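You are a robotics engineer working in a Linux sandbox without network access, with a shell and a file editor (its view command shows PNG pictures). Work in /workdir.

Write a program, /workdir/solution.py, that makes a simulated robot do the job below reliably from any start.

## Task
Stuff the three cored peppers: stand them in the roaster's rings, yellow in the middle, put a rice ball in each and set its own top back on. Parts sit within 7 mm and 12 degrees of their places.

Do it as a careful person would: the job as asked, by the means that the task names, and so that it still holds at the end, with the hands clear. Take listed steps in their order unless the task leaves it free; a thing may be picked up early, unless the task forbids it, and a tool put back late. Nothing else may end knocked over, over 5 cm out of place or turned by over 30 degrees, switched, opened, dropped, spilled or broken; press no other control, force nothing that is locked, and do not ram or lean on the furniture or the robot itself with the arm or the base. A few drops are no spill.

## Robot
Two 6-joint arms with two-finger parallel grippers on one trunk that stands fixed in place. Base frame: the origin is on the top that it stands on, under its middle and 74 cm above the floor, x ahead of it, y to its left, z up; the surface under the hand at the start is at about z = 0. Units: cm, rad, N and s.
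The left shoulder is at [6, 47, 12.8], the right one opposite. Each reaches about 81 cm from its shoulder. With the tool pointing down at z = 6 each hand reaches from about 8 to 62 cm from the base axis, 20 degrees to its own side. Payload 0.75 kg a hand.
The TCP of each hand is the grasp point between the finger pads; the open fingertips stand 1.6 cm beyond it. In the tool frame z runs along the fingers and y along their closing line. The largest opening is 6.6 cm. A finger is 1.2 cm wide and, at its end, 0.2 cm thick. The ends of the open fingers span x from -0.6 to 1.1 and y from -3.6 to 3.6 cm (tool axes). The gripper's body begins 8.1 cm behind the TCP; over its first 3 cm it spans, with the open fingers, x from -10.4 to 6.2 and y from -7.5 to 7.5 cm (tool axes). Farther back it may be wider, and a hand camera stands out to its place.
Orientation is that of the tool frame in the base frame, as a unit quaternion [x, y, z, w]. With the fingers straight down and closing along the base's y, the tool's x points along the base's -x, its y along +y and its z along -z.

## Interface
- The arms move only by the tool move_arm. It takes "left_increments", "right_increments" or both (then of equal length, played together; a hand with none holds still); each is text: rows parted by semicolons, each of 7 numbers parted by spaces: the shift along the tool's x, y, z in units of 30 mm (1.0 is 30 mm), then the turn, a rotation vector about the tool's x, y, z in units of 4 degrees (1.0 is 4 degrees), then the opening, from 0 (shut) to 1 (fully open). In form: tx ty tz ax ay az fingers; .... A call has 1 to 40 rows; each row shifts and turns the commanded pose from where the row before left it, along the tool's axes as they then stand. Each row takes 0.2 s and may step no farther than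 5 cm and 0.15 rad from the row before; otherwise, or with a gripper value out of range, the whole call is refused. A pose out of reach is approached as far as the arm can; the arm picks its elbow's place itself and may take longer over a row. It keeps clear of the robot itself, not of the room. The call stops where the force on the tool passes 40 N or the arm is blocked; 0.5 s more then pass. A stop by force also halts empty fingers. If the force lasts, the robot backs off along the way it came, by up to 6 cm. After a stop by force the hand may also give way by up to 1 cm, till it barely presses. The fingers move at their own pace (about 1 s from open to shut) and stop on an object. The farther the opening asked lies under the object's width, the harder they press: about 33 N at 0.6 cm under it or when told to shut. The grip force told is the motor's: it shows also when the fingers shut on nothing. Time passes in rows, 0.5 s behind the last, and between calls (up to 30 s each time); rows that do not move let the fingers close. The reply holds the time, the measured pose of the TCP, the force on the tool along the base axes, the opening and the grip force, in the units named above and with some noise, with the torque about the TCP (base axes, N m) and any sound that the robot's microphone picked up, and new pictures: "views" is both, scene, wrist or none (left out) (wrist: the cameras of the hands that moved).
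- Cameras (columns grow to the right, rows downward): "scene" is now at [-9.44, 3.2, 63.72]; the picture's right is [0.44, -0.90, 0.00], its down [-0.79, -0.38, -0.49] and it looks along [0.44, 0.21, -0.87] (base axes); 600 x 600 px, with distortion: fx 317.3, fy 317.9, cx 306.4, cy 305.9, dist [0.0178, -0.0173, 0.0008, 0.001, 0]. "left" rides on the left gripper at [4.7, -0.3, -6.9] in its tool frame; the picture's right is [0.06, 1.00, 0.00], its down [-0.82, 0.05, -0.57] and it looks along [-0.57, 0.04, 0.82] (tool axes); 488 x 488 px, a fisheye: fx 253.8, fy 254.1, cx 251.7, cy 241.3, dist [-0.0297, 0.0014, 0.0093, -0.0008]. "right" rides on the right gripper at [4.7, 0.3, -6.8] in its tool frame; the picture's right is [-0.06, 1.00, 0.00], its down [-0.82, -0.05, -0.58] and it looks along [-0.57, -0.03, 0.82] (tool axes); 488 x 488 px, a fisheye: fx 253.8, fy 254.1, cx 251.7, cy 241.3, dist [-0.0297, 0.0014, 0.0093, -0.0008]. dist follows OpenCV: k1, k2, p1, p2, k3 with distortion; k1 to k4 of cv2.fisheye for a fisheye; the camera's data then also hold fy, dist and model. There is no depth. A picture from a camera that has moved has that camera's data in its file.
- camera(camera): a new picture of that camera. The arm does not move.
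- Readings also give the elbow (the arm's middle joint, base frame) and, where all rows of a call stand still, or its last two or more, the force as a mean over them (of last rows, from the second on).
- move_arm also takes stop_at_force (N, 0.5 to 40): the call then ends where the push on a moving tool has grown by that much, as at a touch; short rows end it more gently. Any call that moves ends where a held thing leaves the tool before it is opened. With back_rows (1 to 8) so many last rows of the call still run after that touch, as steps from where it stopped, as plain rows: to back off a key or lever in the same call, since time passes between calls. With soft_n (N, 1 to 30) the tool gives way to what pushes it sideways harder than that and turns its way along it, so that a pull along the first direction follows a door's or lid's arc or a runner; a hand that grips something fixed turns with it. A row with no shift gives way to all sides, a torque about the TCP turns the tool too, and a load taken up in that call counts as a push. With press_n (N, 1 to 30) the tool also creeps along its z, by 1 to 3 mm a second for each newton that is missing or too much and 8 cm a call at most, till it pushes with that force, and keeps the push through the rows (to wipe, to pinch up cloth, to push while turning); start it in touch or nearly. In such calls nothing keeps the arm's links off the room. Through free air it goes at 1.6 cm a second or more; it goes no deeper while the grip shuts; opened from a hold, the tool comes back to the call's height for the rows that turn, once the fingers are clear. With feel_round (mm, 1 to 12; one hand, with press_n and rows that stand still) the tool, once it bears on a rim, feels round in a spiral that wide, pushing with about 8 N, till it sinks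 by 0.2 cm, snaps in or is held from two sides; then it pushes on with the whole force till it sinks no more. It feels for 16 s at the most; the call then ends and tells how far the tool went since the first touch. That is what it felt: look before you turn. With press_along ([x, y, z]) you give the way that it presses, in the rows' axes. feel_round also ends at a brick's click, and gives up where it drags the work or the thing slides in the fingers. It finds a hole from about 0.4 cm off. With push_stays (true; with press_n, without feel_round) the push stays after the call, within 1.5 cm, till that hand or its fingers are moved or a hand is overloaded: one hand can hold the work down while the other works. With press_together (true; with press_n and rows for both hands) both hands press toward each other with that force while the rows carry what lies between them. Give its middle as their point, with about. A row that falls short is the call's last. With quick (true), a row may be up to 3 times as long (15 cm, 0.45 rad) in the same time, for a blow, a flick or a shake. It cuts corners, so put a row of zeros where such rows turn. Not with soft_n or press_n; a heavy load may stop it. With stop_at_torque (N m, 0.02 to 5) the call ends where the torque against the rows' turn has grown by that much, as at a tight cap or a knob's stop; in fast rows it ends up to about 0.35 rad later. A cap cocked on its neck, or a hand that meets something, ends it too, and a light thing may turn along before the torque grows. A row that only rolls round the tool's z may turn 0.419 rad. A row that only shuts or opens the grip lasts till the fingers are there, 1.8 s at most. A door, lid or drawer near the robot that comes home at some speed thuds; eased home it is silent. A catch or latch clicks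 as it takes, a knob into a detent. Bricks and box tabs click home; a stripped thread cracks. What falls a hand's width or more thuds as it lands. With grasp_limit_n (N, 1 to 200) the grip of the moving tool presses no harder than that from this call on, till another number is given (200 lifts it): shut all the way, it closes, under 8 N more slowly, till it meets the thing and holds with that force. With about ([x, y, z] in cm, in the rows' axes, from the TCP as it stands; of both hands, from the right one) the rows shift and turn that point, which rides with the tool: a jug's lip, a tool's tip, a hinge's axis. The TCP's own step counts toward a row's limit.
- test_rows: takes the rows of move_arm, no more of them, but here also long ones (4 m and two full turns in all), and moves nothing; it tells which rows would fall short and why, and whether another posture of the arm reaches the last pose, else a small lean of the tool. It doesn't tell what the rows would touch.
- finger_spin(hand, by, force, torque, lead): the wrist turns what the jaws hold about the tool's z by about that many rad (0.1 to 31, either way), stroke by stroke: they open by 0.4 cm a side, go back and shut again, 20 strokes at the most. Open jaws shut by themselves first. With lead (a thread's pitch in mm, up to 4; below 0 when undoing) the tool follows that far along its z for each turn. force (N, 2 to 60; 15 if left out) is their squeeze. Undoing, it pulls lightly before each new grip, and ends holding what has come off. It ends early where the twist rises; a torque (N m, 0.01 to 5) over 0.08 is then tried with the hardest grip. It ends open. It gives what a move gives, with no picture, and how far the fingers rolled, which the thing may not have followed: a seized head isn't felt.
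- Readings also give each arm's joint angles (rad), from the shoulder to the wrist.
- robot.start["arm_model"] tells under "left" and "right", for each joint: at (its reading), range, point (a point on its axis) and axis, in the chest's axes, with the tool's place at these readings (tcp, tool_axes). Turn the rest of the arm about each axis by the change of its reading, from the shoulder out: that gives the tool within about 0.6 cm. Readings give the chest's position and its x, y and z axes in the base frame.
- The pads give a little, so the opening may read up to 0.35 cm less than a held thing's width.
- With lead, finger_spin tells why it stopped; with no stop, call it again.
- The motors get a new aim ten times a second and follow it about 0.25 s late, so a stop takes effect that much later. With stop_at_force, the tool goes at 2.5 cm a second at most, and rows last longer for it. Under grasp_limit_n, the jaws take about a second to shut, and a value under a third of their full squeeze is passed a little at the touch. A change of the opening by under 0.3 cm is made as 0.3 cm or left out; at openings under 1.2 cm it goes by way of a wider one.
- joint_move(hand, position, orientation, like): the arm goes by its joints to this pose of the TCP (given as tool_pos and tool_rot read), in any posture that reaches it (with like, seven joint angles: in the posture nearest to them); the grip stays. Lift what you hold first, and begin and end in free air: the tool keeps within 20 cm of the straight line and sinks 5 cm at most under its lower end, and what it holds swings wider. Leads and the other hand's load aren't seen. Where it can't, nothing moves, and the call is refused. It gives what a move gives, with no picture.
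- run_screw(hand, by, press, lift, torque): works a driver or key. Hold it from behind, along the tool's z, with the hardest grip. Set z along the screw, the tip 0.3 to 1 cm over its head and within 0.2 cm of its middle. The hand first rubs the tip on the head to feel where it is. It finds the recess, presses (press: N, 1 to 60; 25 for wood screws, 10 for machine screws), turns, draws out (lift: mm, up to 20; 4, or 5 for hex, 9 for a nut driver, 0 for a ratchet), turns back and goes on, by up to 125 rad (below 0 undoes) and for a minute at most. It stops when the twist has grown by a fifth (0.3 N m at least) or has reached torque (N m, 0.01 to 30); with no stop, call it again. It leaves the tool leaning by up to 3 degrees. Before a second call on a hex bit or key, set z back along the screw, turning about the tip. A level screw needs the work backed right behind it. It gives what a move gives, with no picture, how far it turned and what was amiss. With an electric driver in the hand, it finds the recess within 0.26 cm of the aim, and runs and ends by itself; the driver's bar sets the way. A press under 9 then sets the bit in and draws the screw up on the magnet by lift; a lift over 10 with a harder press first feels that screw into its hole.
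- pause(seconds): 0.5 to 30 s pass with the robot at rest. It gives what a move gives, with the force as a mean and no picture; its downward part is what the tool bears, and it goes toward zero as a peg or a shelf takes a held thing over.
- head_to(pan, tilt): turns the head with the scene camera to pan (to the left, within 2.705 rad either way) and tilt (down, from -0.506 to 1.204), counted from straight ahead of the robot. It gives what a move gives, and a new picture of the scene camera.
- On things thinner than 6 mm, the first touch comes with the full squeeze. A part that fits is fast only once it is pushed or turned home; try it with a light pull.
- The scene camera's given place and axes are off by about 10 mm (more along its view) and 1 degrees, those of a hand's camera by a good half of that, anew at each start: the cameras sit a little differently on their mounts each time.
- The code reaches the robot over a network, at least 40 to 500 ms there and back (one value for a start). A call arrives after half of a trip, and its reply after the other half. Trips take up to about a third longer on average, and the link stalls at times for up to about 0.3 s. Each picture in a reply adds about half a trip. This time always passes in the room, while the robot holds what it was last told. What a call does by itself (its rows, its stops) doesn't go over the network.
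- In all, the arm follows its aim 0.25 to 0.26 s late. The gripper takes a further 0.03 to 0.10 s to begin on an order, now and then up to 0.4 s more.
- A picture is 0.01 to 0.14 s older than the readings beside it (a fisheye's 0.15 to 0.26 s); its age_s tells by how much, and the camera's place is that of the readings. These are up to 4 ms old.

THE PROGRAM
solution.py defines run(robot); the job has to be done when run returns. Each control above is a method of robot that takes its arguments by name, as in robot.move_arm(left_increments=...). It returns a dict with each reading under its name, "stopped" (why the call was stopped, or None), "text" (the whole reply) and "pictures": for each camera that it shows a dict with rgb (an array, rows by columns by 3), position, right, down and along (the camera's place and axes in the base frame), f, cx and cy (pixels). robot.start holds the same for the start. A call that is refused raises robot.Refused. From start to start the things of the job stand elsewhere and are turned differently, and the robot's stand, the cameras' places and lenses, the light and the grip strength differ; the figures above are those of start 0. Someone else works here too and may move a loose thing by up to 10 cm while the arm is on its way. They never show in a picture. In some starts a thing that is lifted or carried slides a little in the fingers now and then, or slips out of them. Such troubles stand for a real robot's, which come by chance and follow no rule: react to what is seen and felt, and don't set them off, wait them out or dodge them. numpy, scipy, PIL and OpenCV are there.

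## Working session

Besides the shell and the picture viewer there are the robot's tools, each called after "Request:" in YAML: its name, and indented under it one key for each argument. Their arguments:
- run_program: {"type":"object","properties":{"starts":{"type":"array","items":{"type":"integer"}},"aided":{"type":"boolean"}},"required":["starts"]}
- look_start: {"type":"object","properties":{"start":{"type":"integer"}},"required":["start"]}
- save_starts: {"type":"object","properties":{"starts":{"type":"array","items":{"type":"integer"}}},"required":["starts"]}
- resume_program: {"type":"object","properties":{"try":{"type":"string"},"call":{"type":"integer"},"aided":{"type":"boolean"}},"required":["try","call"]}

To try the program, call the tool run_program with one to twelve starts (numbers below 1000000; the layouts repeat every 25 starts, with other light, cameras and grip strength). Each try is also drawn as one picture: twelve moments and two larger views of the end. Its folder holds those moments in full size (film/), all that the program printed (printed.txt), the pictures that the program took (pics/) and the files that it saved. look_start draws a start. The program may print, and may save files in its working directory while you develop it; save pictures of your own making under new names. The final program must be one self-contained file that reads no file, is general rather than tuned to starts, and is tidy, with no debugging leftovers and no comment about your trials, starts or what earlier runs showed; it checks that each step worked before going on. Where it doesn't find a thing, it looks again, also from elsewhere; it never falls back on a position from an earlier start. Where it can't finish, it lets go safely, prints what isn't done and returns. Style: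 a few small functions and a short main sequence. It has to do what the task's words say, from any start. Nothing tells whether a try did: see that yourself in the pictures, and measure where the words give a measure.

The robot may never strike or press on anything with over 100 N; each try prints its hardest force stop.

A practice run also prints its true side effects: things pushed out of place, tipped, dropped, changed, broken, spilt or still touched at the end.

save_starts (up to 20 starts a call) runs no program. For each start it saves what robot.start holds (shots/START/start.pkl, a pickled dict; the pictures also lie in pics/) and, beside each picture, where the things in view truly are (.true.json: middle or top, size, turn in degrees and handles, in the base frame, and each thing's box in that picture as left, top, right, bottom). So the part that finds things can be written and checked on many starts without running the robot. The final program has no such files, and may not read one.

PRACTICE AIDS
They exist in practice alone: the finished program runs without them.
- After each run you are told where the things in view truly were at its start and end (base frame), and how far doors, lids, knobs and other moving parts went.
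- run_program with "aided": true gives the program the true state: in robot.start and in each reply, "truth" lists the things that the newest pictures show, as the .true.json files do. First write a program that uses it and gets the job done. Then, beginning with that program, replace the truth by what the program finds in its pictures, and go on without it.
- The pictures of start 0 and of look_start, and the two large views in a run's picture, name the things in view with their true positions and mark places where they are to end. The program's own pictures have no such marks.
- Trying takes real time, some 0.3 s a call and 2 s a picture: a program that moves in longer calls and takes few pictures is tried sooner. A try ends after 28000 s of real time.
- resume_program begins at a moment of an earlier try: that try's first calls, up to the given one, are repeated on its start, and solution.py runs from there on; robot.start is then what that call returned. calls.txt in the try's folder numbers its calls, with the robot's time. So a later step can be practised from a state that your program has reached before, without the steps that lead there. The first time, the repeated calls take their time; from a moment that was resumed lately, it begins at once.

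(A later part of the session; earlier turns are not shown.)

```bash
cd /workdir/dev; sed -n 1,310p src/d_see.py
```

```text
# ---------------------------------------------------------------- pictures

def project(picture, points):
    """Pixels of points that are given in the camera's own axes."""
    x, y, z = np.moveaxis(points, -1, 0)
    k = picture['dist']
    if picture['model'] == 'fisheye':
        r = np.hypot(x, y) + 1e-9
        angle = np.arctan2(r, z)
        a2 = np.minimum(angle * angle, 2)
        scale = angle * (1 + a2 * (k[0] + a2 * (k[1] + a2 * (k[2] + a2 * k[3])))) / r
        x, y = x * scale, y * scale
    else:
        x, y = x / np.maximum(z, 1e-3), y / np.maximum(z, 1e-3)
        r2 = np.minimum(x * x + y * y, 3)
        scale = 1 + r2 * (k[0] + r2 * (k[1] + r2 * k[4]))
        x, y = (x * scale + 2 * k[2] * x * y + k[3] * (r2 + 2 * x * x),
                y * scale + 2 * k[3] * x * y + k[2] * (r2 + 2 * y * y))
    return np.stack([picture['f'] * x + picture['cx'], picture['fy'] * y + picture['cy']], -1)


def told_pose(picture):
    pose = shift(*picture['position'])
    pose[:3, :3] = Rotation.from_matrix(np.transpose([picture[a] for a in ('right', 'down', 'along')])).as_matrix()
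    return pose


def sample(image, pixels):
    """The image's values at these pixels; zero outside it."""
    flat = np.clip(pixels.reshape(-1, 2), -9, 9999).astype(np.float32)
    padded = np.concatenate([flat, np.zeros((-len(flat) % 256, 2), np.float32)]).reshape(-1, 256, 2)
    values = cv2.remap(image, padded, None, cv2.INTER_LINEAR).reshape(-1, *image.shape[2:])
    return values[:len(flat)].reshape(pixels.shape[:-1] + image.shape[2:])


def table_colour(pictures):
    """The usual colour of the table top in one camera's pictures; colours are judged against it."""
    spots = box(np.arange(8, 46.0), np.arange(-5, 34.0), (0,))
    seen = np.concatenate([sample(p['rgb'].astype(np.float32), project(p, moved(inv(told_pose(p)), spots)))
                           for p in pictures])
    seen = seen[(seen[:, 1] > 35) & (seen.max(1) < 250)]
    warmth = np.log((seen[:, 0] + 2) / (seen[:, 2] + 2))
    usual = np.median(warmth)
    for _ in range(3):
        usual = np.median(warmth[abs(warmth - usual) < 0.3])
    seen = seen[abs(warmth - usual) < 0.15]
    return np.median(seen / seen[:, 1:2], 0)


def tones(rgb):
    """Brightness, and redness and blueness against green, each as a logarithm."""
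    r, g, b = np.moveaxis(rgb, -1, 0)
    return np.log((r + g + b) / 3 + 12), np.log((r + 2) / (g + 2)), np.log((b + 2) / (g + 2))


LIKENESS = {
    'red': lambda u, v: sigmoid((u - 0.5 + 0.1 * v) / 0.07),
    'yellow': lambda u, v: sigmoid((-v - 0.55) / 0.07) * sigmoid((u + 0.17) / 0.04) * sigmoid((0.6 - u) / 0.05),
    'green': lambda u, v: sigmoid((-u - 0.28 - 0.25 * np.maximum(v, -0.2)) / 0.04) * sigmoid((0.15 - v) / 0.06),
    'blue': lambda u, v: sigmoid((v - u - 0.75) / 0.08) * sigmoid((v - 0.3) / 0.05),
    'table': lambda u, v: sigmoid((0.13 - np.hypot(u, v)) / 0.02),
    'stem end': lambda u, v: np.exp(-0.5 * ((u + 0.135) / 0.06) ** 2 - 0.5 * ((v + 0.19) / 0.14) ** 2)}
EDGE_DOUBT = {'rice': 0.06, 'green': 0.035}
SHADE = {'red': (1, -1, 0), 'yellow': (0, 1, -1), 'blue': (-1, 0, 1)}


def graininess(rgb):
    """How strongly and evenly the brightness changes in all directions, where the colour is light to deep brown."""
    def around(values):
        return cv2.GaussianBlur(values, (0, 0), 2.5)

    brightness, u, v = tones(rgb)
    dx, dy = cv2.Sobel(brightness, -1, 1, 0) / 8, cv2.Sobel(brightness, -1, 0, 1) / 8
    mean, uneven = around(dx * dx + dy * dy) / 2, np.hypot(around(dx * dx - dy * dy) / 2, around(dx * dy))
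    least, most = np.sqrt(np.maximum(mean - uneven, 0)), np.sqrt(mean + uneven) + 1e-4
    brown = sigmoid((0.17 - abs(around(u + 0.65 * v) - 0.07)) / 0.02) * sigmoid((0.42 - abs(around(v) + 0.2)) / 0.03)
    return brown * sigmoid((least - 0.025) / 0.004) * sigmoid((least / most - 0.45) / 0.04)


def rice_patches(rgb, size):
    """Where rice grains show: grainy patches of at least this size in pixels."""
    disc = cv2.getStructuringElement(cv2.MORPH_ELLIPSE, (size, size))
    grains = cv2.morphologyEx((255 * graininess(rgb)).astype(np.uint8), cv2.MORPH_CLOSE, disc)
    return cv2.morphologyEx(grains, cv2.MORPH_OPEN, disc[1:-1, 1:-1])


class View:
    """A picture, with its colours set against the table's, and where it was taken from."""

    def __init__(self, picture, table, joints, width, calibration):
        self.picture, self.joints, self.width = picture, joints, width
        self.on_hand = picture['model'] == 'fisheye'
        self.told = told_pose(picture)
        self.nudge = np.zeros(6)
        rgb = cv2.GaussianBlur(picture['rgb'].astype(np.float32), (0, 0), 0.7) / table
        self.image = np.minimum(32 * rgb, 65535).astype(np.uint16)
        self.rice = rice_patches(rgb, 11 if self.on_hand else 7)
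        self.place(calibration)

    def rgb(self, pixels):
        return sample(self.image, pixels) / np.float32(32)

    def likeness(self, cue, pixels):
        """How much these pixels look like a colour or like rice, from 0 to 1."""
        return sample(self.rice, pixels) / 255 if cue == 'rice' else LIKENESS[cue](*tones(self.rgb(pixels))[1:])

    def shows(self, pixels):
        """Which pixels are in the picture and not covered by the arm."""
        return sample(self.free, pixels) > 252

    def mounting(self, calibration):
        """The hand camera's pose in the tool frame."""
        return inv(tool_pose(self.joints)) @ self.told @ calibration.mount

    def pose_by(self, calibration):
        pose = calibration.tool(self.joints) @ self.mounting(calibration) if self.on_hand else self.told
        return pose @ twist(self.nudge)

    def place(self, calibration):
        """Work out the camera's pose and which pixels the arm itself covers."""
        self.pose = self.pose_by(calibration)
        self.eye, self.inverse = self.pose[:3, 3], inv(self.pose)
        size = len(self.image)
        self.free = np.zeros((size, size), np.uint8)
        cv2.circle(self.free, (size // 2, size // 2), int(size * (0.53 if self.on_hand else 1)), 255, -1)
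        upper, fore, tool = calibration.links(self.joints)
        links = [(upper, np.r_[UPPER_ARM_SPHERES, rod((0, 0, 0), (0, 0, 27), 3.5, 10)])]
        if not self.on_hand:
            links += [(fore, FOREARM_SPHERES), (tool, GRIPPER_SPHERES)]
        for pose, spheres in links:
            for sphere in spheres:
                self.cover(moved(pose, DIRECTIONS * (sphere[3] + 2) + sphere[:3]), 1)
        for finger in finger_corners(self.width, np.linspace(0, 8, 9)):
            for piece in zip(finger, finger[1:]):
                self.cover(moved(tool, np.concatenate(piece)), 7)
        self.free[:4] = self.free[-28:] = self.free[:, :4] = self.free[:, -4:] = 0

    def cover(self, points, border):
        if (moved(self.inverse, points)[:, 2] > 0.2).all():
            hull = cv2.convexHull(np.clip(self.pixels(points), -3000, 3000).astype(np.int32))
            cv2.fillConvexPoly(self.free, hull, 0)
            cv2.polylines(self.free, [hull], True, 0, border)

    def pixels(self, points):
        return project(self.picture, moved(self.inverse, points))

    def sees(self, points, solids=()):
        seen = self.shows(self.pixels(points))
        for planes in [*OWN_BASE, *solids]:
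            seen[seen] = ~crosses(self.eye, points[seen], planes)
        return seen


# ---------------------------------------------------------------- fitting outlines

def outward(pixels, span):
    """Outward normals of a closed curve in a picture."""
    along = np.roll(pixels, -span, 0) - np.roll(pixels, span, 0)
    normals = np.c_[along[:, 1], -along[:, 0]] / (norm(along, axis=1, keepdims=True) + 1e-9)
    return normals * np.sign(np.sum(normals * (pixels - pixels.mean(0))))


def outlines(view, thing):
    """The curves that a thing shows from this view, as (cue, points in its own frame, normals in the picture)."""
    def curve(cue, points, keep=slice(None), span=1):
        return cue, points[keep], outward(view.pixels(moved(thing.pose, points)), span)[keep]

    eye = (inv(thing.pose) @ view.pose)[:3, 3]
    surface = SURFACE[thing.kind]
    if thing.kind == 'roaster':
        rim = surface[:len(surface) // 2]
        far_side = (outward(rim[:, :2], 1) * (eye - rim)[:, :2]).sum(1) < 0.25 * eye[2]
        return [curve('blue', rim, far_side)] + [curve('wire', ring) for ring in RINGS]
    pixels = view.pixels(moved(thing.pose, surface))
    x, y = (pixels - (pixels.min(0) + pixels.max(0)) / 2).T
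    sector = ((np.arctan2(y, x) / np.pi + 1) * (16 if thing.kind == 'ball' else 36)).astype(int)
    order = np.argsort(sector * 1e7 + x * x + y * y)
    curves = [curve(thing.colour, surface[order[np.diff(sector[order], append=-1) != 0]], span=2)]
    if thing.kind == 'pepper' and eye[2] - PEPPER_HEIGHT > 0.35 * norm(eye) and norm(eye) < 32:
        curves.append(curve('hollow', INNER_RIM))
    return curves


def edge_strength(view, cue, lines):
    """Along search lines that run outward: how much each spot looks like the edge, and a sharper measure."""
    def slope(values, sigma, order=1):
        return gaussian_filter1d(values, sigma, axis=1, order=order)

    rgb = view.rgb(lines)
    brightness, u, v = tones(rgb)
    if cue == 'wire':
        strength = 70 * slope(v - u, 3, 2)
        return strength, strength
    if cue == 'hollow':
        return 14 * slope(brightness, 2), slope(brightness, 1.5)
    if cue in SHADE:
        likeness, fading = LIKENESS[cue](u, v), -slope(rgb @ SHADE[cue], 1.5)
        strength = -7.5 * slope(likeness, 3)
        if cue == 'yellow':
            inside = np.max([np.roll(slope(likeness, 1.5, 0), k, 1) for k in (4, 9, 15)], 0)
            strength = np.maximum(strength, -7.5 * slope(sigmoid((-v - 0.27) / 0.05), 3) * inside)
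        return strength, fading
    # Grains are patchy and green skin mirrors the table: take the best edge just beyond where they show.
    if cue == 'rice':
        contrast = 14 * norm(slope(np.stack([0.35 * brightness, 2 * u, 2 * v], -1), 2.5), axis=2)
        likeness = slope(view.likeness(cue, lines), 5, 0)
        inside = 0.3 + 0.7 * np.max([np.roll(likeness, k, 1) for k in (6, 14, 22)], 0)
        return 1.3 * contrast / (contrast + 0.5) * inside * (1 - np.roll(likeness, -10, 1)), contrast
    change, likeness = norm(slope(rgb, 1.8), axis=2), slope(LIKENESS[cue](u, v), 1.5, 0)
    contrast = 18 * change / (slope(rgb, 4, 0).mean(2) + 8)
    inside = np.max([np.roll(likeness, k, 1) * (1 - k / 70) for k in (4, 9, 15, 22)], 0)
    return 1.5 * contrast / (contrast + 0.7) * inside * (1 - np.roll(likeness, -4, 1)), change


class Match:
    """Where the outline of a thing is found in a view, looking up to reach cm from where it is expected."""

    def __init__(self, view, thing, others, reach):
        self.view, self.thing = view, thing
        self.points, self.normals, self.found, self.expected = np.zeros((0, 3)), np.zeros((0, 2)), np.zeros((0, 2)), 0
        offset = (view.inverse @ [*thing.middle, 1])[:3]
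        if offset[2] < (0.1 if thing.kind == 'roaster' else 0.35) * norm(offset):
            return
        self.scale = view.picture['f'] / norm(offset)
        stride = max(0.5, 0.033 * self.scale)
        reach = max(int(reach * self.scale / stride), 4)
        window = 4 + reach // 5
        steps = np.arange(-reach - window - 24, reach + window + 25)
        curves = []
        for cue, points, normals in outlines(view, thing):
            keep = self.unhidden(moved(thing.pose, points), cue, others)
            if keep.sum() >= 6:
                pixels = view.pixels(moved(thing.pose, points[keep]))
                lines = pixels[:, None] + stride * steps[:, None] * normals[keep, None]
                strength, sharp = edge_strength(view, cue, lines)
                strength = np.clip(strength, 0, 1) * view.shows(lines)
                curves.append((points[keep], normals[keep], pixels, strength, sharp))
        if not curves:
            return
        points, normals, pixels, strength, sharp = map(np.concatenate, zip(*curves))
        rows = np.arange(len(points))
        shifts = np.stack(grid(*[np.linspace(-reach, reach, min(2 * reach + 1, 25))] * 2), 1)
        shifts = shifts[norm(shifts, axis=1) <= reach]
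        along = np.rint(shifts @ normals.T).astype(int)
        agreement = gaussian_filter1d(strength, 1 + reach / 10, axis=1)[rows, along - steps[0]].sum(1)
        centre = along[np.argmax(agreement * (1 - 0.1 * (norm(shifts, axis=1) / reach) ** 2))]
        peak = np.argmax(strength * np.maximum(1 - ((steps - centre[:, None]) / (window + 1)) ** 4, 0), 1)
        good = strength[rows, peak] > 0.42
        peak = np.argmax(np.where(abs(steps - steps[peak, None]) <= 3, sharp, -np.inf), 1).clip(1, len(steps) - 2)
        a, b, c = (sharp[rows, peak + k] for k in (-1, 0, 1))
        spot = stride * (steps[peak] + np.clip(0.5 * (a - c) / np.minimum(a - 2 * b + c, -1e-9), -1, 1))
        self.points, self.normals, self.expected = points[good], normals[good], len(points)
        self.found = (pixels + spot[:, None] * normals)[good]
        self.noise = 0.45 + self.scale * EDGE_DOUBT.get(thing.colour, 0.012)

    def unhidden(self, points, cue, others):
        """Which points are in plain sight, and not in front of something of the same colour."""
        keep = self.view.sees(points)
        for other in others:
            for k, planes in enumerate(other.solids if other.kind != 'roaster' else [other.body]):
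                alike = k == 0 and cue in (other.colour, 'wire')
                keep[keep] = ~crosses(self.view.eye, points[keep], planes, beyond=alike)
        if self.thing.kind == 'top':
            keep[keep] = ~crosses(self.view.eye, points[keep], self.thing.solids[1], beyond=True)
        return keep

    def linearised(self):
        """Misses in units of their noise, and their slopes for a twist of the thing and of the camera."""
        relative = self.view.inverse @ self.thing.pose
        seen = moved(relative, self.points)
        nudged = seen + 1e-4 * np.eye(4, 3)[:, None]
        across = ((project(self.view.picture, nudged) - self.found) * self.normals).sum(-1) / self.noise
        gradient = (across[:3] - across[3]).T / 1e-4
        own = gradient @ relative[:3, :3]
        return across[3], np.c_[own, np.cross(self.points, own)], -np.c_[gradient, np.cross(seen, gradient)]

    def agreeing(self, slack=1):
        return np.exp(-0.5 * (self.linearised()[0] / (2 * slack)) ** 2).sum() if len(self.points) else 0.0


def matches(views, thing, things, reach):
    others = [t for t in things if t is not thing]
    return [m for m in (Match(view, thing, others, reach) for view in views) if m.expected]


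def weights(misses, match, reach):
    """Outliers count less, the more so the narrower the search has become."""
    tolerance = max(1.5, 0.15 * reach * match.scale / match.noise)
    return 0.25 / tolerance / (1 + (misses / tolerance) ** 2)


def fit(thing, views, things, spread, reaches=(0.8, 0.4, 0.2, 0.15), slack=1, pivot=np.eye(4)):
    """Fit a thing's pose, known to within spread about a pivot; gives the share of its outline that then agrees."""
    axes = pivot[:3, :3]
    lever = np.block([[axes, np.cross(pivot[:3, 3], axes.T).T], [0 * axes, axes]])
    prior, stiffness, found = thing.pose @ pivot, 1 / np.square(spread), []
    for reach in reaches:
        found = matches(views, thing, things, reach)
        for _ in range(3):
            normal, pull = np.diag(stiffness), stiffness * step_between(thing.pose @ pivot, prior)
            for match in found:
                misses, slopes, _ = match.linearised()
                weighted = (slopes @ lever).T * weights(misses, match, reach)
                normal, pull = normal + weighted @ slopes @ lever, pull - weighted @ misses
            thing.pose = thing.pose @ pivot @ twist(np.linalg.solve(normal, pull)) @ inv(pivot)
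    return sum(m.agreeing(slack) for m in found) / (sum(m.expected for m in found) + 4 * len(views))


def agreement(views, things):
    found = [m for thing in things for m in matches(views, thing, things, 0.15)]
```

```bash
cd /workdir/dev; sed -n 311,600p src/d_see.py
```

```text
    return sum(m.agreeing() for m in found) / (sum(m.expected for m in found) + 1)


def look_into(pepper, views, things):
    """Note whether a pepper holds a rice ball, if any view shows its inside."""
    points = moved(pepper.pose, drum(0.9, (BALL_SEAT + 1.3,)))
    covers = [s for t in things if t.kind != 'roaster' and t is not pepper for s in t.solids]
    eyes = [(inv(pepper.pose) @ view.pose)[:3, 3] - [0, 0, BALL_SEAT] for view in views]
    shown = [np.mean(view.likeness('rice', view.pixels(points)) * (1 - view.likeness(pepper.colour, view.pixels(points))))
             for view, eye in zip(views, eyes)
             if 0.75 * norm(eye) < eye[2] and norm(eye) < 32 and view.sees(points, covers).all()]
    note('into', pepper, shown)
    if shown:
        pepper.filled = bool(max(shown) > 0.3)


def crown_missing(thing, views):
    """Whether what seems a top on a pepper is only the pepper's rim: no green shows round the stem, or rice does."""
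    if thing.kind != 'top' or thing.middle[2] < 5:
        return False
    points = moved(thing.pose, drum(0.75, (1.6,)))
    eyes = [(inv(thing.pose) @ view.pose)[:3, 3] for view in views]
    shown = [[np.mean(view.likeness(cue, view.pixels(points))) for cue in ('green', 'rice')]
             for view, eye in zip(views, eyes) if 0.5 * norm(eye) < eye[2] and norm(eye) < 40 and view.sees(points).all()]
    note('crown', thing, shown)
    return bool(shown) and np.mean(shown, 0) @ [1, -3] < 0.25


def face_stem(top, views):
    """Turn a top's frame by quarter turns, so that its stem leans along y."""
    ends = moved(top.pose @ QUARTERS, STEM_END + drum(0.15, (0,)))
    pale = sum(np.mean(view.likeness('stem end', view.pixels(ends)) * view.shows(view.pixels(ends)), 1) for view in views)
    top.pose = top.pose @ QUARTERS[np.argmax(pale)]


RESTING = np.array([3, 3, 0.005, 0.0003, 0.0003, 0.5])
ANYHOW = np.array([2, 2, 2, 0.5, 0.5, 0.5])
BALL_ANYWHERE = np.array([1, 1, 1, 0.001, 0.001, 0.001])


def spread_of(thing):
    return {'roaster': RESTING, 'ball': BALL_ANYWHERE}.get(thing.kind, ANYHOW)


def fingertip_misses(views):
    """A function that tells by how many pixels a calibration misses the corners of the open fingertips."""
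    views = [view for view in views if view.on_hand]
    image = np.percentile([view.image.mean(2, np.float32) for view in views], 70, axis=0).astype(np.float32)
    corners = np.array([[0.8, side * views[0].width / 2, 1.64] for side in (-1, 1)])

    def expected(calibration):
        return project(views[0].picture, moved(inv(views[0].mounting(calibration)), corners))

    found = []
    for inward, middle in zip((0.7, -0.7), expected(Calibration())):
        patch = middle + np.stack(grid(*[np.arange(-60, 60, 0.25)] * 2), 1)
        level = sample(image, patch)
        dark = patch[level < np.percentile(level, [4, 60]).mean()]
        found.append(dark[np.argmax(dark @ [inward, -1])])
    return lambda calibration: (expected(calibration) - found).ravel()


def calibrate(calibration, views, things, reaches):
    """Adjust the calibration, the things and (slightly) each view, till outlines and fingertips agree."""
    size = len(calibration.values)
    first_view = size + 6 * len(things)
    play = [[0.04] * 3 + [0.0025] * 3 if view.on_hand else [1.2] * 3 + [0.02] * 3 for view in views]
    standing = [abs(t.pose[2, 3]) < 0.45 and tilt_of(t.pose) < 5 * DEG for t in things]
    spreads = [np.array([3, 3, 0.03, 0.01, 0.01, 0.5]) if flat and t.kind != 'roaster' else spread_of(t)
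               for t, flat in zip(things, standing)]
    priors = [shift(*t.pose[:2, 3]) @ turn(Z, yaw_of(t.pose)) if flat else t.pose for t, flat in zip(things, standing)]
    stiffness = 1 / np.concatenate([Calibration.SPREAD, *spreads, *play]) ** 2
    tips = fingertip_misses(views)
    for reach in reaches:
        found = [m for thing in things for m in matches(views, thing, things, reach)]
        probes = [Calibration(calibration.values + 1e-4 * e) for e in np.eye(size)]
        levers = [np.transpose([step_between(view.pose, view.pose_by(p)) for p in probes]) / 1e-4 for view in views]
        tip_slopes = np.array([tips(p) - tips(calibration) for p in probes]) / 1e-4
        for _ in range(3):
            normal = np.diag(stiffness)
            pull = stiffness * np.concatenate([-calibration.values, *(step_between(t.pose, p) for t, p in zip(things, priors)),
                                               *(-view.nudge for view in views)])
            weighted = tip_slopes * 2 / (1 + (tips(calibration) / 5) ** 2)
            normal[:size, :size] += weighted @ tip_slopes.T
            pull[:size] -= weighted @ tips(calibration)
            for match in found:
                misses, by_thing, by_camera = match.linearised()
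                i, k = things.index(match.thing), views.index(match.view)
                slopes = np.c_[by_camera @ levers[k], by_thing, by_camera]
                columns = np.r_[:size, size + 6 * i:size + 6 * i + 6, first_view + 6 * k:first_view + 6 * k + 6]
                weighted = slopes.T * weights(misses, match, reach)
                normal[np.ix_(columns, columns)] += weighted @ slopes
                pull[columns] -= weighted @ misses
            step = np.linalg.solve(normal, pull)
            calibration = Calibration(calibration.values + step[:size])
            for thing, change in zip(things, step[size:first_view].reshape(-1, 6)):
                thing.pose = thing.pose @ twist(change)
            for view, change in zip(views, step[first_view:].reshape(-1, 6)):
                view.nudge = view.nudge + change
                view.place(calibration)
    return calibration


# ---------------------------------------------------------------- searching the table

TABLE_X, TABLE_Y = np.arange(-4, 74, 0.8), np.arange(-22, 76, 0.8)


def votes(views, colours, heights, solids=()):
    """For each colour, how strongly the views agree that it fills each spot above the table."""
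    def count(spots):
        total, counts = 0.6, 0
        for view in views:
            pixels = view.pixels(spots)
            weight = view.sees(spots, solids) * np.minimum((30 / norm(spots - view.eye, axis=1)) ** 2, 1)
            total, counts = total + weight, counts + weight * [view.likeness(colour, pixels) for colour in colours]
        return (counts / total).T

    shares = in_parts(count, box(TABLE_X, TABLE_Y, heights), 16000)
    return dict(zip(colours, shares.T.reshape(len(colours), len(TABLE_X), len(TABLE_Y), -1)))


def sight_roaster(views, solids=()):
    """The roaster, placed where a patch of its size on the table is bluest."""
    blue = votes(views, ['blue'], [1.0], solids)['blue'][..., 0].astype(np.float32)
    offsets = box(*[np.arange(-22, 23) * 0.8] * 2, (0,))
    yaws, scores = np.arange(0, 180, 4) * DEG, []
    for yaw in yaws:
        outside = (abs(moved(turn(Z, -yaw), offsets)[:, :2]) - PAN_HALF).max(1).reshape(45, 45)
        shape = (outside < 0) - 0.7 * (abs(outside - 1.5) <= 1.5)
        scores.append(cv2.filter2D(blue, -1, shape / (outside < 0).sum(), borderType=cv2.BORDER_CONSTANT))
    k, i, j = np.unravel_index(np.argmax(scores), np.shape(scores))
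    return Thing('roaster', 'blue', shift(TABLE_X[i], TABLE_Y[j]) @ turn(Z, yaws[k]))


SEARCH_HEIGHTS = np.arange(-0.4, 9, 0.8)
SEARCH_SPOTS = box(TABLE_X, TABLE_Y, SEARCH_HEIGHTS)
GOOD_FIT = 0.5


def rivals(colour, things):
    """The bodies of the known things that would account for this colour."""
    return [t.body for t in things if t.colour == colour or (colour, t.kind) == ('rice', 'pepper')]


def unexplained(vote, colour, things):
    """The middles of the strongest clumps of votes outside the known things."""
    outside = distance(SEARCH_SPOTS, rivals(colour, things)) > 0.3
    vote = gaussian_filter(vote ** 2 * outside.reshape(vote.shape), (1.6, 1.6, 1.0), mode='constant')
    spots = []
    while len(spots) < 4 and vote.max() > 0.05:
        i, j, k = np.unravel_index(np.argmax(vote), vote.shape)
        spots.append(np.array([TABLE_X[i], TABLE_Y[j], SEARCH_HEIGHTS[k]]))
        vote[np.hypot(TABLE_X[:, None] - TABLE_X[i], TABLE_Y - TABLE_Y[j]) < 3.2] = 0
    return spots


def attitudes(kind):
    """The ways a thing may stand or lie, the usual ones first."""
    around = turn(Z, np.arange(8) * 45 * DEG)
    odd = {'pepper': [*around @ turn(Y, 81 * DEG), *around[::2] @ turn(Y, 40 * DEG), *around[:2] @ DOWN],
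           'top': [*around @ turn(Y, 135 * DEG)]}
    return [around[:2], odd[kind]] if kind in odd else [around[:1]]


def best_views(views, spot, solids, count=5):
    rim = spot + 2 * DIRECTIONS
    worth = [view.sees(rim, solids).mean() ** 2 / norm(view.eye - spot) for view in views]
    return [views[k] for k in np.argsort(worth)[::-1][:count] if worth[k] > 0.004]


def possible(thing, things, slack):
    """Whether a thing could be where it was fitted: resting on something, and not inside another."""
    points = moved(thing.pose, np.r_[SURFACE[thing.kind], [STEM_END * [0, 0, thing.kind == 'top']]])
    highest_rest = 3.4 if any(t.kind == 'roaster' and distance(thing.middle, t.solids) < 5 for t in things) else 1.6
    return (-0.5 * slack < points[:, 2].min() < highest_rest + 3 * (thing.kind != 'pepper')
            and distance(points, rivals(thing.colour, things)).min() > -0.7)


def search(kind, colour, spots, views, things, solids, slack):
    """The thing that fits best at any of these spots, or None."""
    best, best_share = None, GOOD_FIT
    for rarity, group in enumerate(attitudes(kind)):
        for spot in spots:
            near = best_views(views, spot, solids)
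            if len(near) < 2 or distance(spot, rivals(colour, things)) < 0:
                continue
            tries = [Thing(kind, colour, shift(*spot) @ a @ shift(z=-MIDDLE[kind])) for a in group]
            shares = [fit(t, near, things, spread_of(t), (1.5, 0.8), 3) for t in tries]
            for thing in [tries[k] for k in np.argsort(shares)[::-1][:3]]:
                reaches = np.maximum((0.8, 0.5, 0.3, 0.2), 0.2 * slack)
                share = fit(thing, near, things, spread_of(thing), reaches, slack) - 0.04 * rarity
                if share > best_share and possible(thing, things, slack) and not crown_missing(thing, near):
                    best, best_share = thing, share
            if best_share > 0.76:
                return best
    return best


def lacking(things):
    """Kind and colour of the things that are not among these."""
    known = [(t.kind, t.colour) for t in things]
    balls = sum(t.kind == 'ball' or t.filled for t in things)
    return [w for w in itertools.product(('pepper', 'top'), COLOURS) if w not in known] + [('ball', 'rice')] * (3 - balls)


def search_all(views, things, solids, slack=1):
    """These things together with whatever else of the job shows in the views."""
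    things = list(things)
    vote = votes(views, [*COLOURS, 'rice'], SEARCH_HEIGHTS, solids)

    def add(kind, colour):
        thing = search(kind, colour, unexplained(vote[colour], colour, things), views, things, solids, slack)
        if thing and kind == 'top':
            face_stem(thing, best_views(views, thing.middle, solids))
        things.extend([thing] if thing else [])

    for kind, colour in lacking(things):
        if kind in ('pepper', 'top'):
            add(kind, colour)
    if slack == 1:
        for pepper in [t for t in things if t.kind == 'pepper']:
            look_into(pepper, views, things)
        for _ in range(lacking(things).count(('ball', 'rice'))):
            add('ball', 'rice')
    return things


def bare_spots(views, solids):
    """A few roomy places on the bare table, in easy reach."""
    bare = gaussian_filter(votes(views, ['table'], [0.0])['table'][..., 0], 1) > 0.4
    spots = box(TABLE_X, TABLE_Y, (1.0,))
    room = np.minimum(0.8 * cv2.distanceTransform(bare.astype(np.uint8), cv2.DIST_L2, 5).ravel() + 3, distance(spots, solids))
    worth = np.minimum(room, 11) - 0.25 * abs(norm(spots[:, :2] - SHOULDER[:2], axis=1) - 38) - 9 * (room < 6.5) - 9 * (spots[:, 0] < 9)
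    chosen = []
    for _ in range(3):
        chosen.append(spots[np.argmax(worth)])
        worth[norm(spots - chosen[-1], axis=1) < 8] = -99
    return [shift(*spot[:2]) for spot in chosen]


LEAFLET_HALF, LEAFLET_SLANT, LEAFLET_LEAN = 21.0, 28.2, 20 * DEG


def step_across(views, inner, outer):
    """How much warmer in colour than the inner points the outer ones are, over all views."""
    total = count = 0
    for view in views:
        pixels = view.pixels(np.stack([inner, outer]))
        seen, (_, u, v) = view.shows(pixels).all(0), tones(view.rgb(pixels))
        inside, outside = (v - u).clip(0, 0.7)
        total, count = total + (seen * (inside - outside).clip(-0.25, 0.25)).sum(-1), count + seen.sum(-1)
    return total / (count + 10)


def find_wall(views, axis, places, stretch):
    """Where along an axis the table ends."""
    def edge(offset):
        return np.stack([box(*[[place + offset], stretch][::1 if axis == X else -1], (0,)) for place in places])

    return places[np.argmax(gaussian_filter1d(step_across(views, edge(0.7), edge(-0.7)), 1.5))]


def find_leaflet(views):
    """The pose of the standing leaflet's face, at the middle of its lower edge."""
    def border(inset):
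        half = LEAFLET_HALF - inset
        return np.r_[box((0,), np.linspace(-19, 19, 14), (inset,)), box((0,), (-half, half), np.linspace(1, 26, 8)),
                     box((0,), np.linspace(-19, 19, 6), (LEAFLET_SLANT - inset,))]

    best = np.array([52.0, 16.0, 0.0])
    for step, counts in ((1.5, (8, 14, 4)), (0.5, (3, 3, 3))):
        tries = best + box(*[np.arange(-n, n + 1) for n in counts]) * step * [1, 1, 3 * DEG]
        poses = shift(tries[:, 0], tries[:, 1]) @ turn(Z, tries[:, 2]) @ turn(Y, LEAFLET_LEAN)
        k = np.argmax(step_across(views, moved(poses, border(step)), moved(poses, border(-step))))
        best = tries[k]
    return poses[k]


def find_room(views):
    """The walls and the leaflet, as solids."""
    left = find_wall(views, Y, np.arange(52, 85, 0.2), np.arange(14, 66.0))
    back = find_wall(views, X, np.arange(60, 85, 0.2), np.arange(left - 24, left - 1))
    face = find_leaflet(views)
    tent = moved(turn(Y, -LEAFLET_LEAN), box((0, 19.3), (-LEAFLET_HALF, LEAFLET_HALF), (0,)))
    tent = np.r_[tent, box((0,), (-LEAFLET_HALF, LEAFLET_HALF), (LEAFLET_SLANT,))]
    return [solid(box((-99, 99), (left, 99), (-9, 99))), solid(box((back, 99), (-99, 99), (-9, 99))),
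            solid(tent, face)]
```

```bash
cd /workdir/dev; cat src/e_free.py src/f_arm.py; cat ed.py devsol.py
```

```text
# ---------------------------------------------------------------- keeping clear

CRUISING_HEIGHT = 9.0


def gap_of(spheres, pose, solids):
    return (distance(moved(pose, spheres[:, :3]), solids) - spheres[:, 3]).min(-1)


class Space:
    """What the arm has to keep clear of, with its fingers at some opening and perhaps a load."""

    def __init__(self, calibration, tall, low, opening, load=None):
        self.calibration, self.tall, self.solids = calibration, tall, tall + low + OWN_BASE
        self.hand = hand_spheres(opening)
        self.hand[:, 3] += np.where(self.hand[:, 3] > 0, 0.6, 0.2)
        self.moving = self.hand if load is None else np.r_[self.hand, load]

    def height(self, tool):
        """How high above the table the lowest part of hand and load is."""
        return (moved(tool, self.moving[:, :3])[..., 2] - self.moving[:, 3]).min(-1)

    def clearance(self, joints, floor=0.0, grace=0.0):
        """Room to spare in each posture; below zero where it is too tight, or beyond the joints' range and grace."""
        gap = np.full(joints.shape[:-1], -9.0)
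        usable = (limit_margins(joints) > -grace).all(-1)
        upper, fore, tool = self.calibration.links(joints[usable])
        gap[usable] = np.min([gap_of(UPPER_ARM_SPHERES, upper, self.tall) - 1, gap_of(FOREARM_SPHERES, fore, self.tall) - 1,
                              gap_of(self.moving, tool, self.solids), self.height(tool) - floor,
                              gap_of(self.hand, inv(upper) @ tool, [UPPER_ARM_BOX]),
                              gap_of(self.hand, tool_pose(joints[usable]), KEEP_OUT)], 0)
        return gap

    def route(self, start, goal):
        """A roomy joint path between two postures, straight or by two points in between."""
        rng = np.random.default_rng(0)
        t, ends = np.linspace(0, 1, 31)[:, None], np.array([start, goal])
        straight, bends = start + t * (goal - start), np.stack([3 * t * (1 - t) ** 2, 3 * t ** 2 * (1 - t)])
        floor = min(*self.height(self.calibration.tool(ends)), CRUISING_HEIGHT) - 2
        grace = np.maximum(0.01 - limit_margins(ends).min(0), 0)
        at_ends, from_ends = self.clearance(ends, floor, grace), np.c_[t, 1 - t]
        wanted = np.minimum((at_ends + 12 * from_ends).min(1), 2.0)
        needed = np.minimum(at_ends * np.maximum(1 - 1.5 * from_ends, 0), 0).min(1) - 0.3
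        best, spread = np.zeros((2, 6)), np.array([0.25, 0.3, 0.3, 0.3, 0.4, 0.5])
        for attempt in range(9):
            bulges = best + rng.normal(size=(60 if attempt else 1, 2, 6)) * spread * rng.uniform(0.1, 1)
            bulges[0] = best
            paths = straight + (bulges[:, :, None] * bends).sum(1)
            lack = np.maximum(wanted - self.clearance(paths, floor, grace), 0)
            pick = np.argmin(lack.max(1) + lack.mean(1) + 0.15 * norm(bulges / spread, axis=(1, 2)))
            best = bulges[pick]
            if lack[pick].max() < (0.3 if attempt < 4 else 0.8):
                break
        if (self.clearance(paths[pick], floor, grace) < needed).any():
            raise Trouble('no free way for the arm')
        return paths[pick]


# ---------------------------------------------------------------- choosing grasps

BACK_OFF, LIFT = 4.5, 4.5
# A way to hold a thing: the opening on the way to it, the force, the widths that show that it is held,
# the axis that the pads close on, the heights along it, and how far the hand may pitch, lean and stay back.
Hold = collections.namedtuple('Hold', 'opening force widths axis heights pitch lean back')
HOLDS = {'pepper': Hold(6.6, 6, (4.3, 6.3), np.eye(4), (4.3, 3.5, 2.8), 130, 30, 0.5),
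         'top': Hold(3.0, 6, (0.6, 2.0), STEM_GRIP, (0,), 60, 20, 0),
         'upturned top': Hold(6.6, 6, (4.3, 6.3), np.eye(4), (0.5,), 180, 10, 0),
         'ball': Hold(4.8, 4, (2.4, 3.7), np.eye(4), (0.15,), 50, 25, 0)}
LOAD_SPHERES = {'pepper': np.array([[0, 0, 2.3, 2.6], [0, 0, 3.9, 3.3]]),
                'top': np.c_[drum(1.7, (0.7,))[::2], np.full(8, 1.2)],
                'ball': np.array([[0, 0, 0, 1.9]])}


def span_between_fingers(tools):
    """Middle and width, along the closing line, of the part of a pepper that the fingers pass."""
    x, y, z = np.moveaxis(moved(inv(tools).astype(np.float32), SURFACE['pepper'][::7].astype(np.float32)), -1, 0)
    back = 1.6 - z
    passed = (back > 0) & (abs(x - PAD[X]) < 0.8 + 0.35 * back)
    left, right = (np.where(passed, side * y - 0.09 * back, 0).max(1) for side in (1, -1))
    return np.c_[(left - right) / 2, left + right]


@functools.lru_cache(None)
def grasps_of(way):
    """Tool poses in a thing's frame that grip it, the same once the pads have set it square, and how much each is disliked."""
    hold = HOLDS[way]
    regular = np.stack(grid(hold.heights, range(0, 90, 15), range(-hold.pitch, hold.pitch + 1, 10), (0,), (0,)), 1)
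    scattered = np.random.default_rng(0).uniform((hold.heights[-1], 0, -hold.pitch, -hold.lean, 0),
                                                 (1.07 * hold.heights[0], 90, hold.pitch, hold.lean, hold.back),
                                                 (15000 if way == 'pepper' else 800, 5))
    height, around, pitch, lean, back = (np.r_[regular, scattered] * [1, DEG, DEG, DEG, 1]).T
    wrist, fingers = shift(z=height) @ turn(Z, around) @ turn(Y, pitch), DOWN @ shift(*-PAD) @ shift(z=-back)
    leaning = wrist @ turn(X, lean) @ fingers
    square = leaning if way == 'ball' else wrist @ fingers
    dislike = 7 * abs(lean) + 0.9 * abs(hold.heights[0] - height) + 2 * back + 0.5 * (lean != 0)
    if hold.opening == FULL_OPENING:
        dislike += abs(np.sin(2 * around)) ** 0.5 * (0.8 + 2 * abs(np.sin(pitch)))
    if way == 'pepper':
        across, between = in_parts(span_between_fingers, leaning, 1000).T
        shallower = in_parts(span_between_fingers, leaning @ shift(z=-0.7), 1000)[:, 1]
        leaning = leaning @ shift(y=across)
        dislike[(shallower < np.maximum(between - 0.3, 4.7)) | (between < 4.9) | (between > FULL_OPENING - 0.5)] = np.inf
    usable = np.isfinite(dislike)
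    leaning, square = ((hold.axis @ QUARTERS[:, None] @ poses[usable]).reshape(-1, 4, 4) for poses in (leaning, square))
    return leaning, square, np.tile(dislike[usable], 4) + 2 * abs(square[:, 1, 1]) * (way == 'top')


def effort(space, tools, floor=0.6):
    """How awkward it is to reach each tool pose, come and go; infinite where it cannot be done."""
    cost = np.full(tools.shape[:-2], np.inf)
    usable = limit_margins(space.calibration.joints(tools)).min(-1) > 0
    usable[usable] = space.height(tools[usable]) > floor + 0.2
    tools = tools[usable]
    joints = space.calibration.joints(np.stack([tools, tools @ shift(z=-BACK_OFF), shift(z=LIFT) @ tools]))
    gap = space.clearance(joints, floor).min(0)
    margin = limit_margins(joints).min((0, 2))
    awkward = (((np.pi - tilt_of(tools)) / 0.7) ** 2 + 4 * np.exp(-gap.clip(0) / 0.45) + np.exp(-margin.clip(0) / 0.15)
               + 0.05 * joints[0, :, 5] ** 2)
    cost[usable] = np.where((gap > 0) & (abs(joints - joints[0]).max((0, 2)) < 0.7), awkward, np.inf)
    return cost


def transfers(space, thing, goals, goal_dislike, spurned):
    """The grasps that can take a thing and also set it at one of the goals, the best first."""
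    grasps, square, dislike = grasps_of(thing.way)
    tools = thing.pose @ grasps
    floor = np.clip(moved(thing.pose, SURFACE[thing.kind])[:, 2].min(), 0, 1)
    cost = dislike + in_parts(lambda part: effort(space, part, floor), tools, 3000)
    for tool in spurned:
        cost += 2 * np.exp(-norm((tools - tool)[:, :3] * [1, 1, 1, 0.2], axis=(1, 2)) ** 2 / 0.5)
    order, ranked = np.argsort(cost)[:min(np.isfinite(cost).sum(), 1500)], []
    for first in range(0, len(order), 10):
        batch = order[first:first + 10]
        total = cost[batch] + (effort(space, goals @ square[batch, None]) + goal_dislike).min(1)
        ranked = sorted([*ranked, *zip(total, batch)])
        to_beat = cost[order[first + 10]] if first + 10 < len(order) else np.inf
        while ranked and ranked[0][0] < to_beat:
            note('cost', thing, ranked[0][0])
            yield grasps[ranked.pop(0)[1]]


CAMERA_ON_TOOL = np.array([4.75, -0.25, -6.75])


def viewpoint(space, joints, spot, used, holding, wanted):
    """A tool pose from which the hand camera has a clear look at a spot, from another side than before."""
    distance_, slant, side, roll = grid((16, 20, 26, 32), np.array([20, 35, 50]) * DEG, *[np.arange(12) * np.pi / 6] * 2)
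    eyes = shift(*spot) @ turn(Z, side) @ turn(Y, slant) @ turn(Z, roll) @ DOWN @ shift(z=-distance_)
    tools = eyes @ turn(Y, (0 if holding else 12) * DEG) @ shift(*-CAMERA_ON_TOOL)
    postures = space.calibration.joints(tools)
    cost = abs(distance_ - wanted) / 8 + 2 * slant + 0.4 * abs(postures - joints).sum(1)
    for view in used:
        cost += 4 * np.exp(-(norm(eyes[:, :3, 2] - (spot - view.eye) / norm(spot - view.eye), axis=1) / 0.6) ** 2)
    for planes in space.solids:
        if distance(spot, [planes]) > 0.5:
            cost += 5 * crosses(spot, eyes[:, :3, 3], planes)
    cost[space.clearance(postures, CRUISING_HEIGHT - 1.2) < 1.2] = np.inf
    if not np.isfinite(cost.min()):
        raise Trouble('no place to look from')
    return tools[np.argmin(cost)]


# ---------------------------------------------------------------- moving the arm

JOINT_SCATTER = np.array([0.0025, 0.0035, 0.004, 0.0033, 0.004, 0.004])
MOST_SAG = np.array([0.035, 0.045, 0.07, 0.035, 0.045, 0.035])


def friction_play(joints):
    """How far each joint trails its command; the shoulder's friction grows with its load."""
    load = abs(np.sin(joints[1] + 0.2) + 0.7 * np.sin(joints[1] + joints[2]))
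    return np.array([0.002, 0.003 + 0.006 * load, 0.005, 0.0022, 0.0024, 0.0025])


class Arm:
    """The left arm, led along joint paths with its friction allowed for."""

    def __init__(self, robot):
        self.robot, self.reply = robot, robot.start
        self.calibration = Calibration()
        self.opening = FULL_OPENING
        self.command, self.sense = self.joints, np.zeros(6)
        self.adrift = True

    @property
    def joints(self):
        return np.delete(self.reply['left_joint angles'], 2)

    @property
    def tool(self):
        return self.calibration.tool(self.joints)

    @property
    def width(self):
        return self.reply['left_grip_width']

    def rows(self, commands):
        poses = tool_pose(np.array([self.command, *commands]))
        steps = [step_between(a, b) / np.repeat([3, 4 * DEG], 3) for a, b in zip(poses, poses[1:])]
        return '; '.join(' '.join(f'{v:.5f}' for v in (*step, self.opening / FULL_OPENING)) for step in steps)

    def send(self, commands, **options):
        for first in range(0, len(commands), 40):
            part = commands[first:first + 40]
            self.reply = self.robot.move_arm(left_increments=self.rows(part), **options)
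            self.command = part[-1]
            hitch = self.reply['stopped'] or next((key for key in self.reply if 'out of reach' in key), None)
            if hitch:
                self.command, self.sense, self.adrift = self.joints, np.zeros(6), True
                raise Trouble(f'the arm stopped: {hitch}')

    def follow(self, path, pace=2.5):
        """Go through these postures, at most pace cm a row; each joint is led by its friction's play."""
        here = self.joints
        bias = self.command - here - friction_play(here) * self.sense
        if (abs(bias) > 1.8 * MOST_SAG).any():
            self.command, self.sense, self.adrift = here, np.zeros(6), True
            raise Trouble('the arm does not follow')
        bias = np.clip(bias, -MOST_SAG, MOST_SAG)
        path = np.array([here, *path])
        travel = np.maximum(norm(np.diff(tool_pose(path)[:, :3, 3], axis=0), axis=1) / pace,
                            abs(np.diff(path, axis=0)).sum(1) / (0.04 * pace))
        travel = np.r_[0, np.cumsum(travel + 1e-9)]
        marks = np.linspace(0, travel[-1], int(travel[-1]) + 2)
        commands = []
        for posture in np.stack([np.interp(marks[1:], travel, joint) for joint in path.T], 1):
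            running = abs(posture - here) > 0.0012
            self.sense = np.where(running, np.sign(posture - here), self.sense)
            here = np.where(running, posture, here)
            commands.append(here + bias + friction_play(here) * self.sense)
        self.send(commands + commands[-1:])
        note('follow', None, np.array([path[0], path[-1], here, self.joints, commands[-1], self.sense, self.sense]), len(commands))

    def settle(self, tool, tries=4):
        """Correct what friction has left between the tool and its goal, with the joints whose move is worth its scatter."""
        scale, choices = np.repeat([1, 5], 3), np.array(list(itertools.product((0, 1), repeat=6)))
        for _ in range(tries):
            here, miss = self.tool, scale * step_between(self.tool, tool)
            probes = self.calibration.tool(self.joints + 1e-4 * np.eye(6))
            slopes = np.transpose([scale * step_between(here, probe) for probe in probes]) / 1e-4
            steps = np.linalg.pinv(slopes * choices[:, None]) @ miss
            left = norm(steps @ slopes.T - miss, axis=1) ** 2 + choices @ (norm(slopes, axis=0) * JOINT_SCATTER) ** 2
            if left[0] < left.min() + 0.08 ** 2:
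                break
            way = (tool - here)[:3, 3]
            if self.reply['left_ft_force'] @ way < -14 * norm(way):
                raise Trouble('the hand is up against something')
            self.follow([self.joints + steps[np.argmin(left)]])

    def slide(self, tool, pace=1.0):
        """Move the tool in a straight line."""
        start = self.tool
        step = step_between(start, tool)
        self.follow(self.calibration.joints(np.array([start @ twist(step * t) for t in np.linspace(0.2, 1, 5)])), pace)

    def travel(self, tool, space, pace=2.5):
        """Move the tool to a pose by a free way."""
        if self.adrift and space.clearance(self.joints) > 1.5:
            self.anchor()
        self.follow(space.route(self.joints, self.calibration.joints(tool))[1:], pace)

    def reaches(self, tools, space):
        """Whether the robot would let the tool go to the first of these poses and on through the others."""
        postures = self.calibration.joints(np.array(tools))
        try:
            rows = self.rows([*space.route(self.joints, postures[0])[2::2], *postures[1:]])
        except Trouble:
            return False
        return not any('fall short' in key for key in self.robot.test_rows(left_increments=rows))

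    def anchor(self):
        """Set the robot's commanded pose to the present one; the rows only ever shift it."""
        here = self.joints
        pose = tool_pose(here)
        self.reply = self.robot.joint_move(hand='left', position=pose[:3, 3].tolist(),
                                           orientation=Rotation.from_matrix(pose[:3, :3]).as_quat().tolist(),
                                           like=np.insert(here, 2, 0).tolist())
        self.command, self.sense, self.adrift = here, np.zeros(6), False

    def set_opening(self, opening, **options):
        self.opening = min(opening, FULL_OPENING)
        self.send([self.command] * 4, **options)

    def picture(self):
        self.send([self.command] * 2, views='wrist')
        return self.reply['pictures']['left']


def sub(f,a,b,count=1):
    p='/workdir/dev/src/'+f+'.py'; s=open(p).read(); assert s.count(a)>=1,('missing',a[:60]); assert count==0 or s.count(a)==count,('many',a[:60]); open(p,'w').write(s.replace(a,b))
def fn(f,name,new):
    """replace a def (function or method) by new text"""
    import re
    p='/workdir/dev/src/'+f+'.py'; L=open(p).read().split('\n'); idx=[i for i,l in enumerate(L) if re.match(r'\s*def '+name+r'\(',l)]; assert len(idx)==1,(name,idx)
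    i=idx[0]; ind=len(L[i])-len(L[i].lstrip()); j=i+1
    while j<len(L) and (not L[j].strip() or len(L[j])-len(L[j].lstrip())>ind): j+=1
    while not L[j-1].strip(): j-=1
    if not new:
        while j<len(L) and not L[j].strip(): j+=1
    L[i:j]=new.strip('\n').split('\n') if new else []; open(p,'w').write('\n'.join(L))
import pickle,glob,time,traceback
for f in sorted(glob.glob('/workdir/dev/src/[a-z]_*.py')): exec(compile(open(f).read(),f,'exec'))
np.set_printoptions(precision=2,suppress=True,linewidth=200)
class _L:
    f=open('log.pkl','wb')
    def append(s,x): pickle.dump(x,s.f); s.f.flush()
LOG=_L(); JOB=[]
_run=run; _init=Job.__init__
def __init(self,robot): _init(self,robot); JOB.append(self)
Job.__init__=__init
class Spy:
    def __init__(s,r): s.r=r; s.start=r.start; s.Refused=r.Refused; s.n=0; s.t=0; s.last=r.start
    def __getattr__(s,k):
        def f(**a):
            s.n+=1; out=getattr(s.r,k)(**a); s.t=out.get('time',s.t); s.last=out
            LOG.append(('call',s.n,k,{x:y for x,y in a.items() if 'incr' not in x},{x:y for x,y in out.items() if x!='text' or out.get('stopped')}))
            return out
        return f
def state():
    j=JOB[-1]; return dict(things=[(t.kind,t.colour,t.pose.copy()) for t in j.things],held=j.things.index(j.held) if j.held in j.things else None,grip=j.grip,cal=j.arm.calibration.values,table=j.tint,room=j.room,scene_nudge=j.scene_nudge,scene_table=j.scene_tint)
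def note(tag,thing=None,a=None,b=None):
    if tag=='follow': return LOG.append(('follow',JOB[-1].robot.n,a,b))
    j=JOB[-1]; LOG.append(('note',j.robot.n,tag,j.things.index(thing) if thing in j.things else None,a,b,state(),j.robot.t))
_print=print
def print(*a):
    if str(a[0]).startswith('Stopping'): _print(traceback.format_exc()[-900:])
    LOG.append(('print',JOB[-1].robot.n if JOB else 0,' '.join(map(str,a)),state() if JOB else None)); _print(f'[{JOB[-1].robot.n}]',*a)
def run(robot):
    spy=Spy(robot)
    try: _run(spy)
    except Exception: _print(traceback.format_exc()[-900:])
    finally: _print(f't={spy.t:.0f} calls={spy.n} cpu={time.process_time():.0f} mem={__import__("resource").getrusage(0).ru_maxrss//1000}')
```

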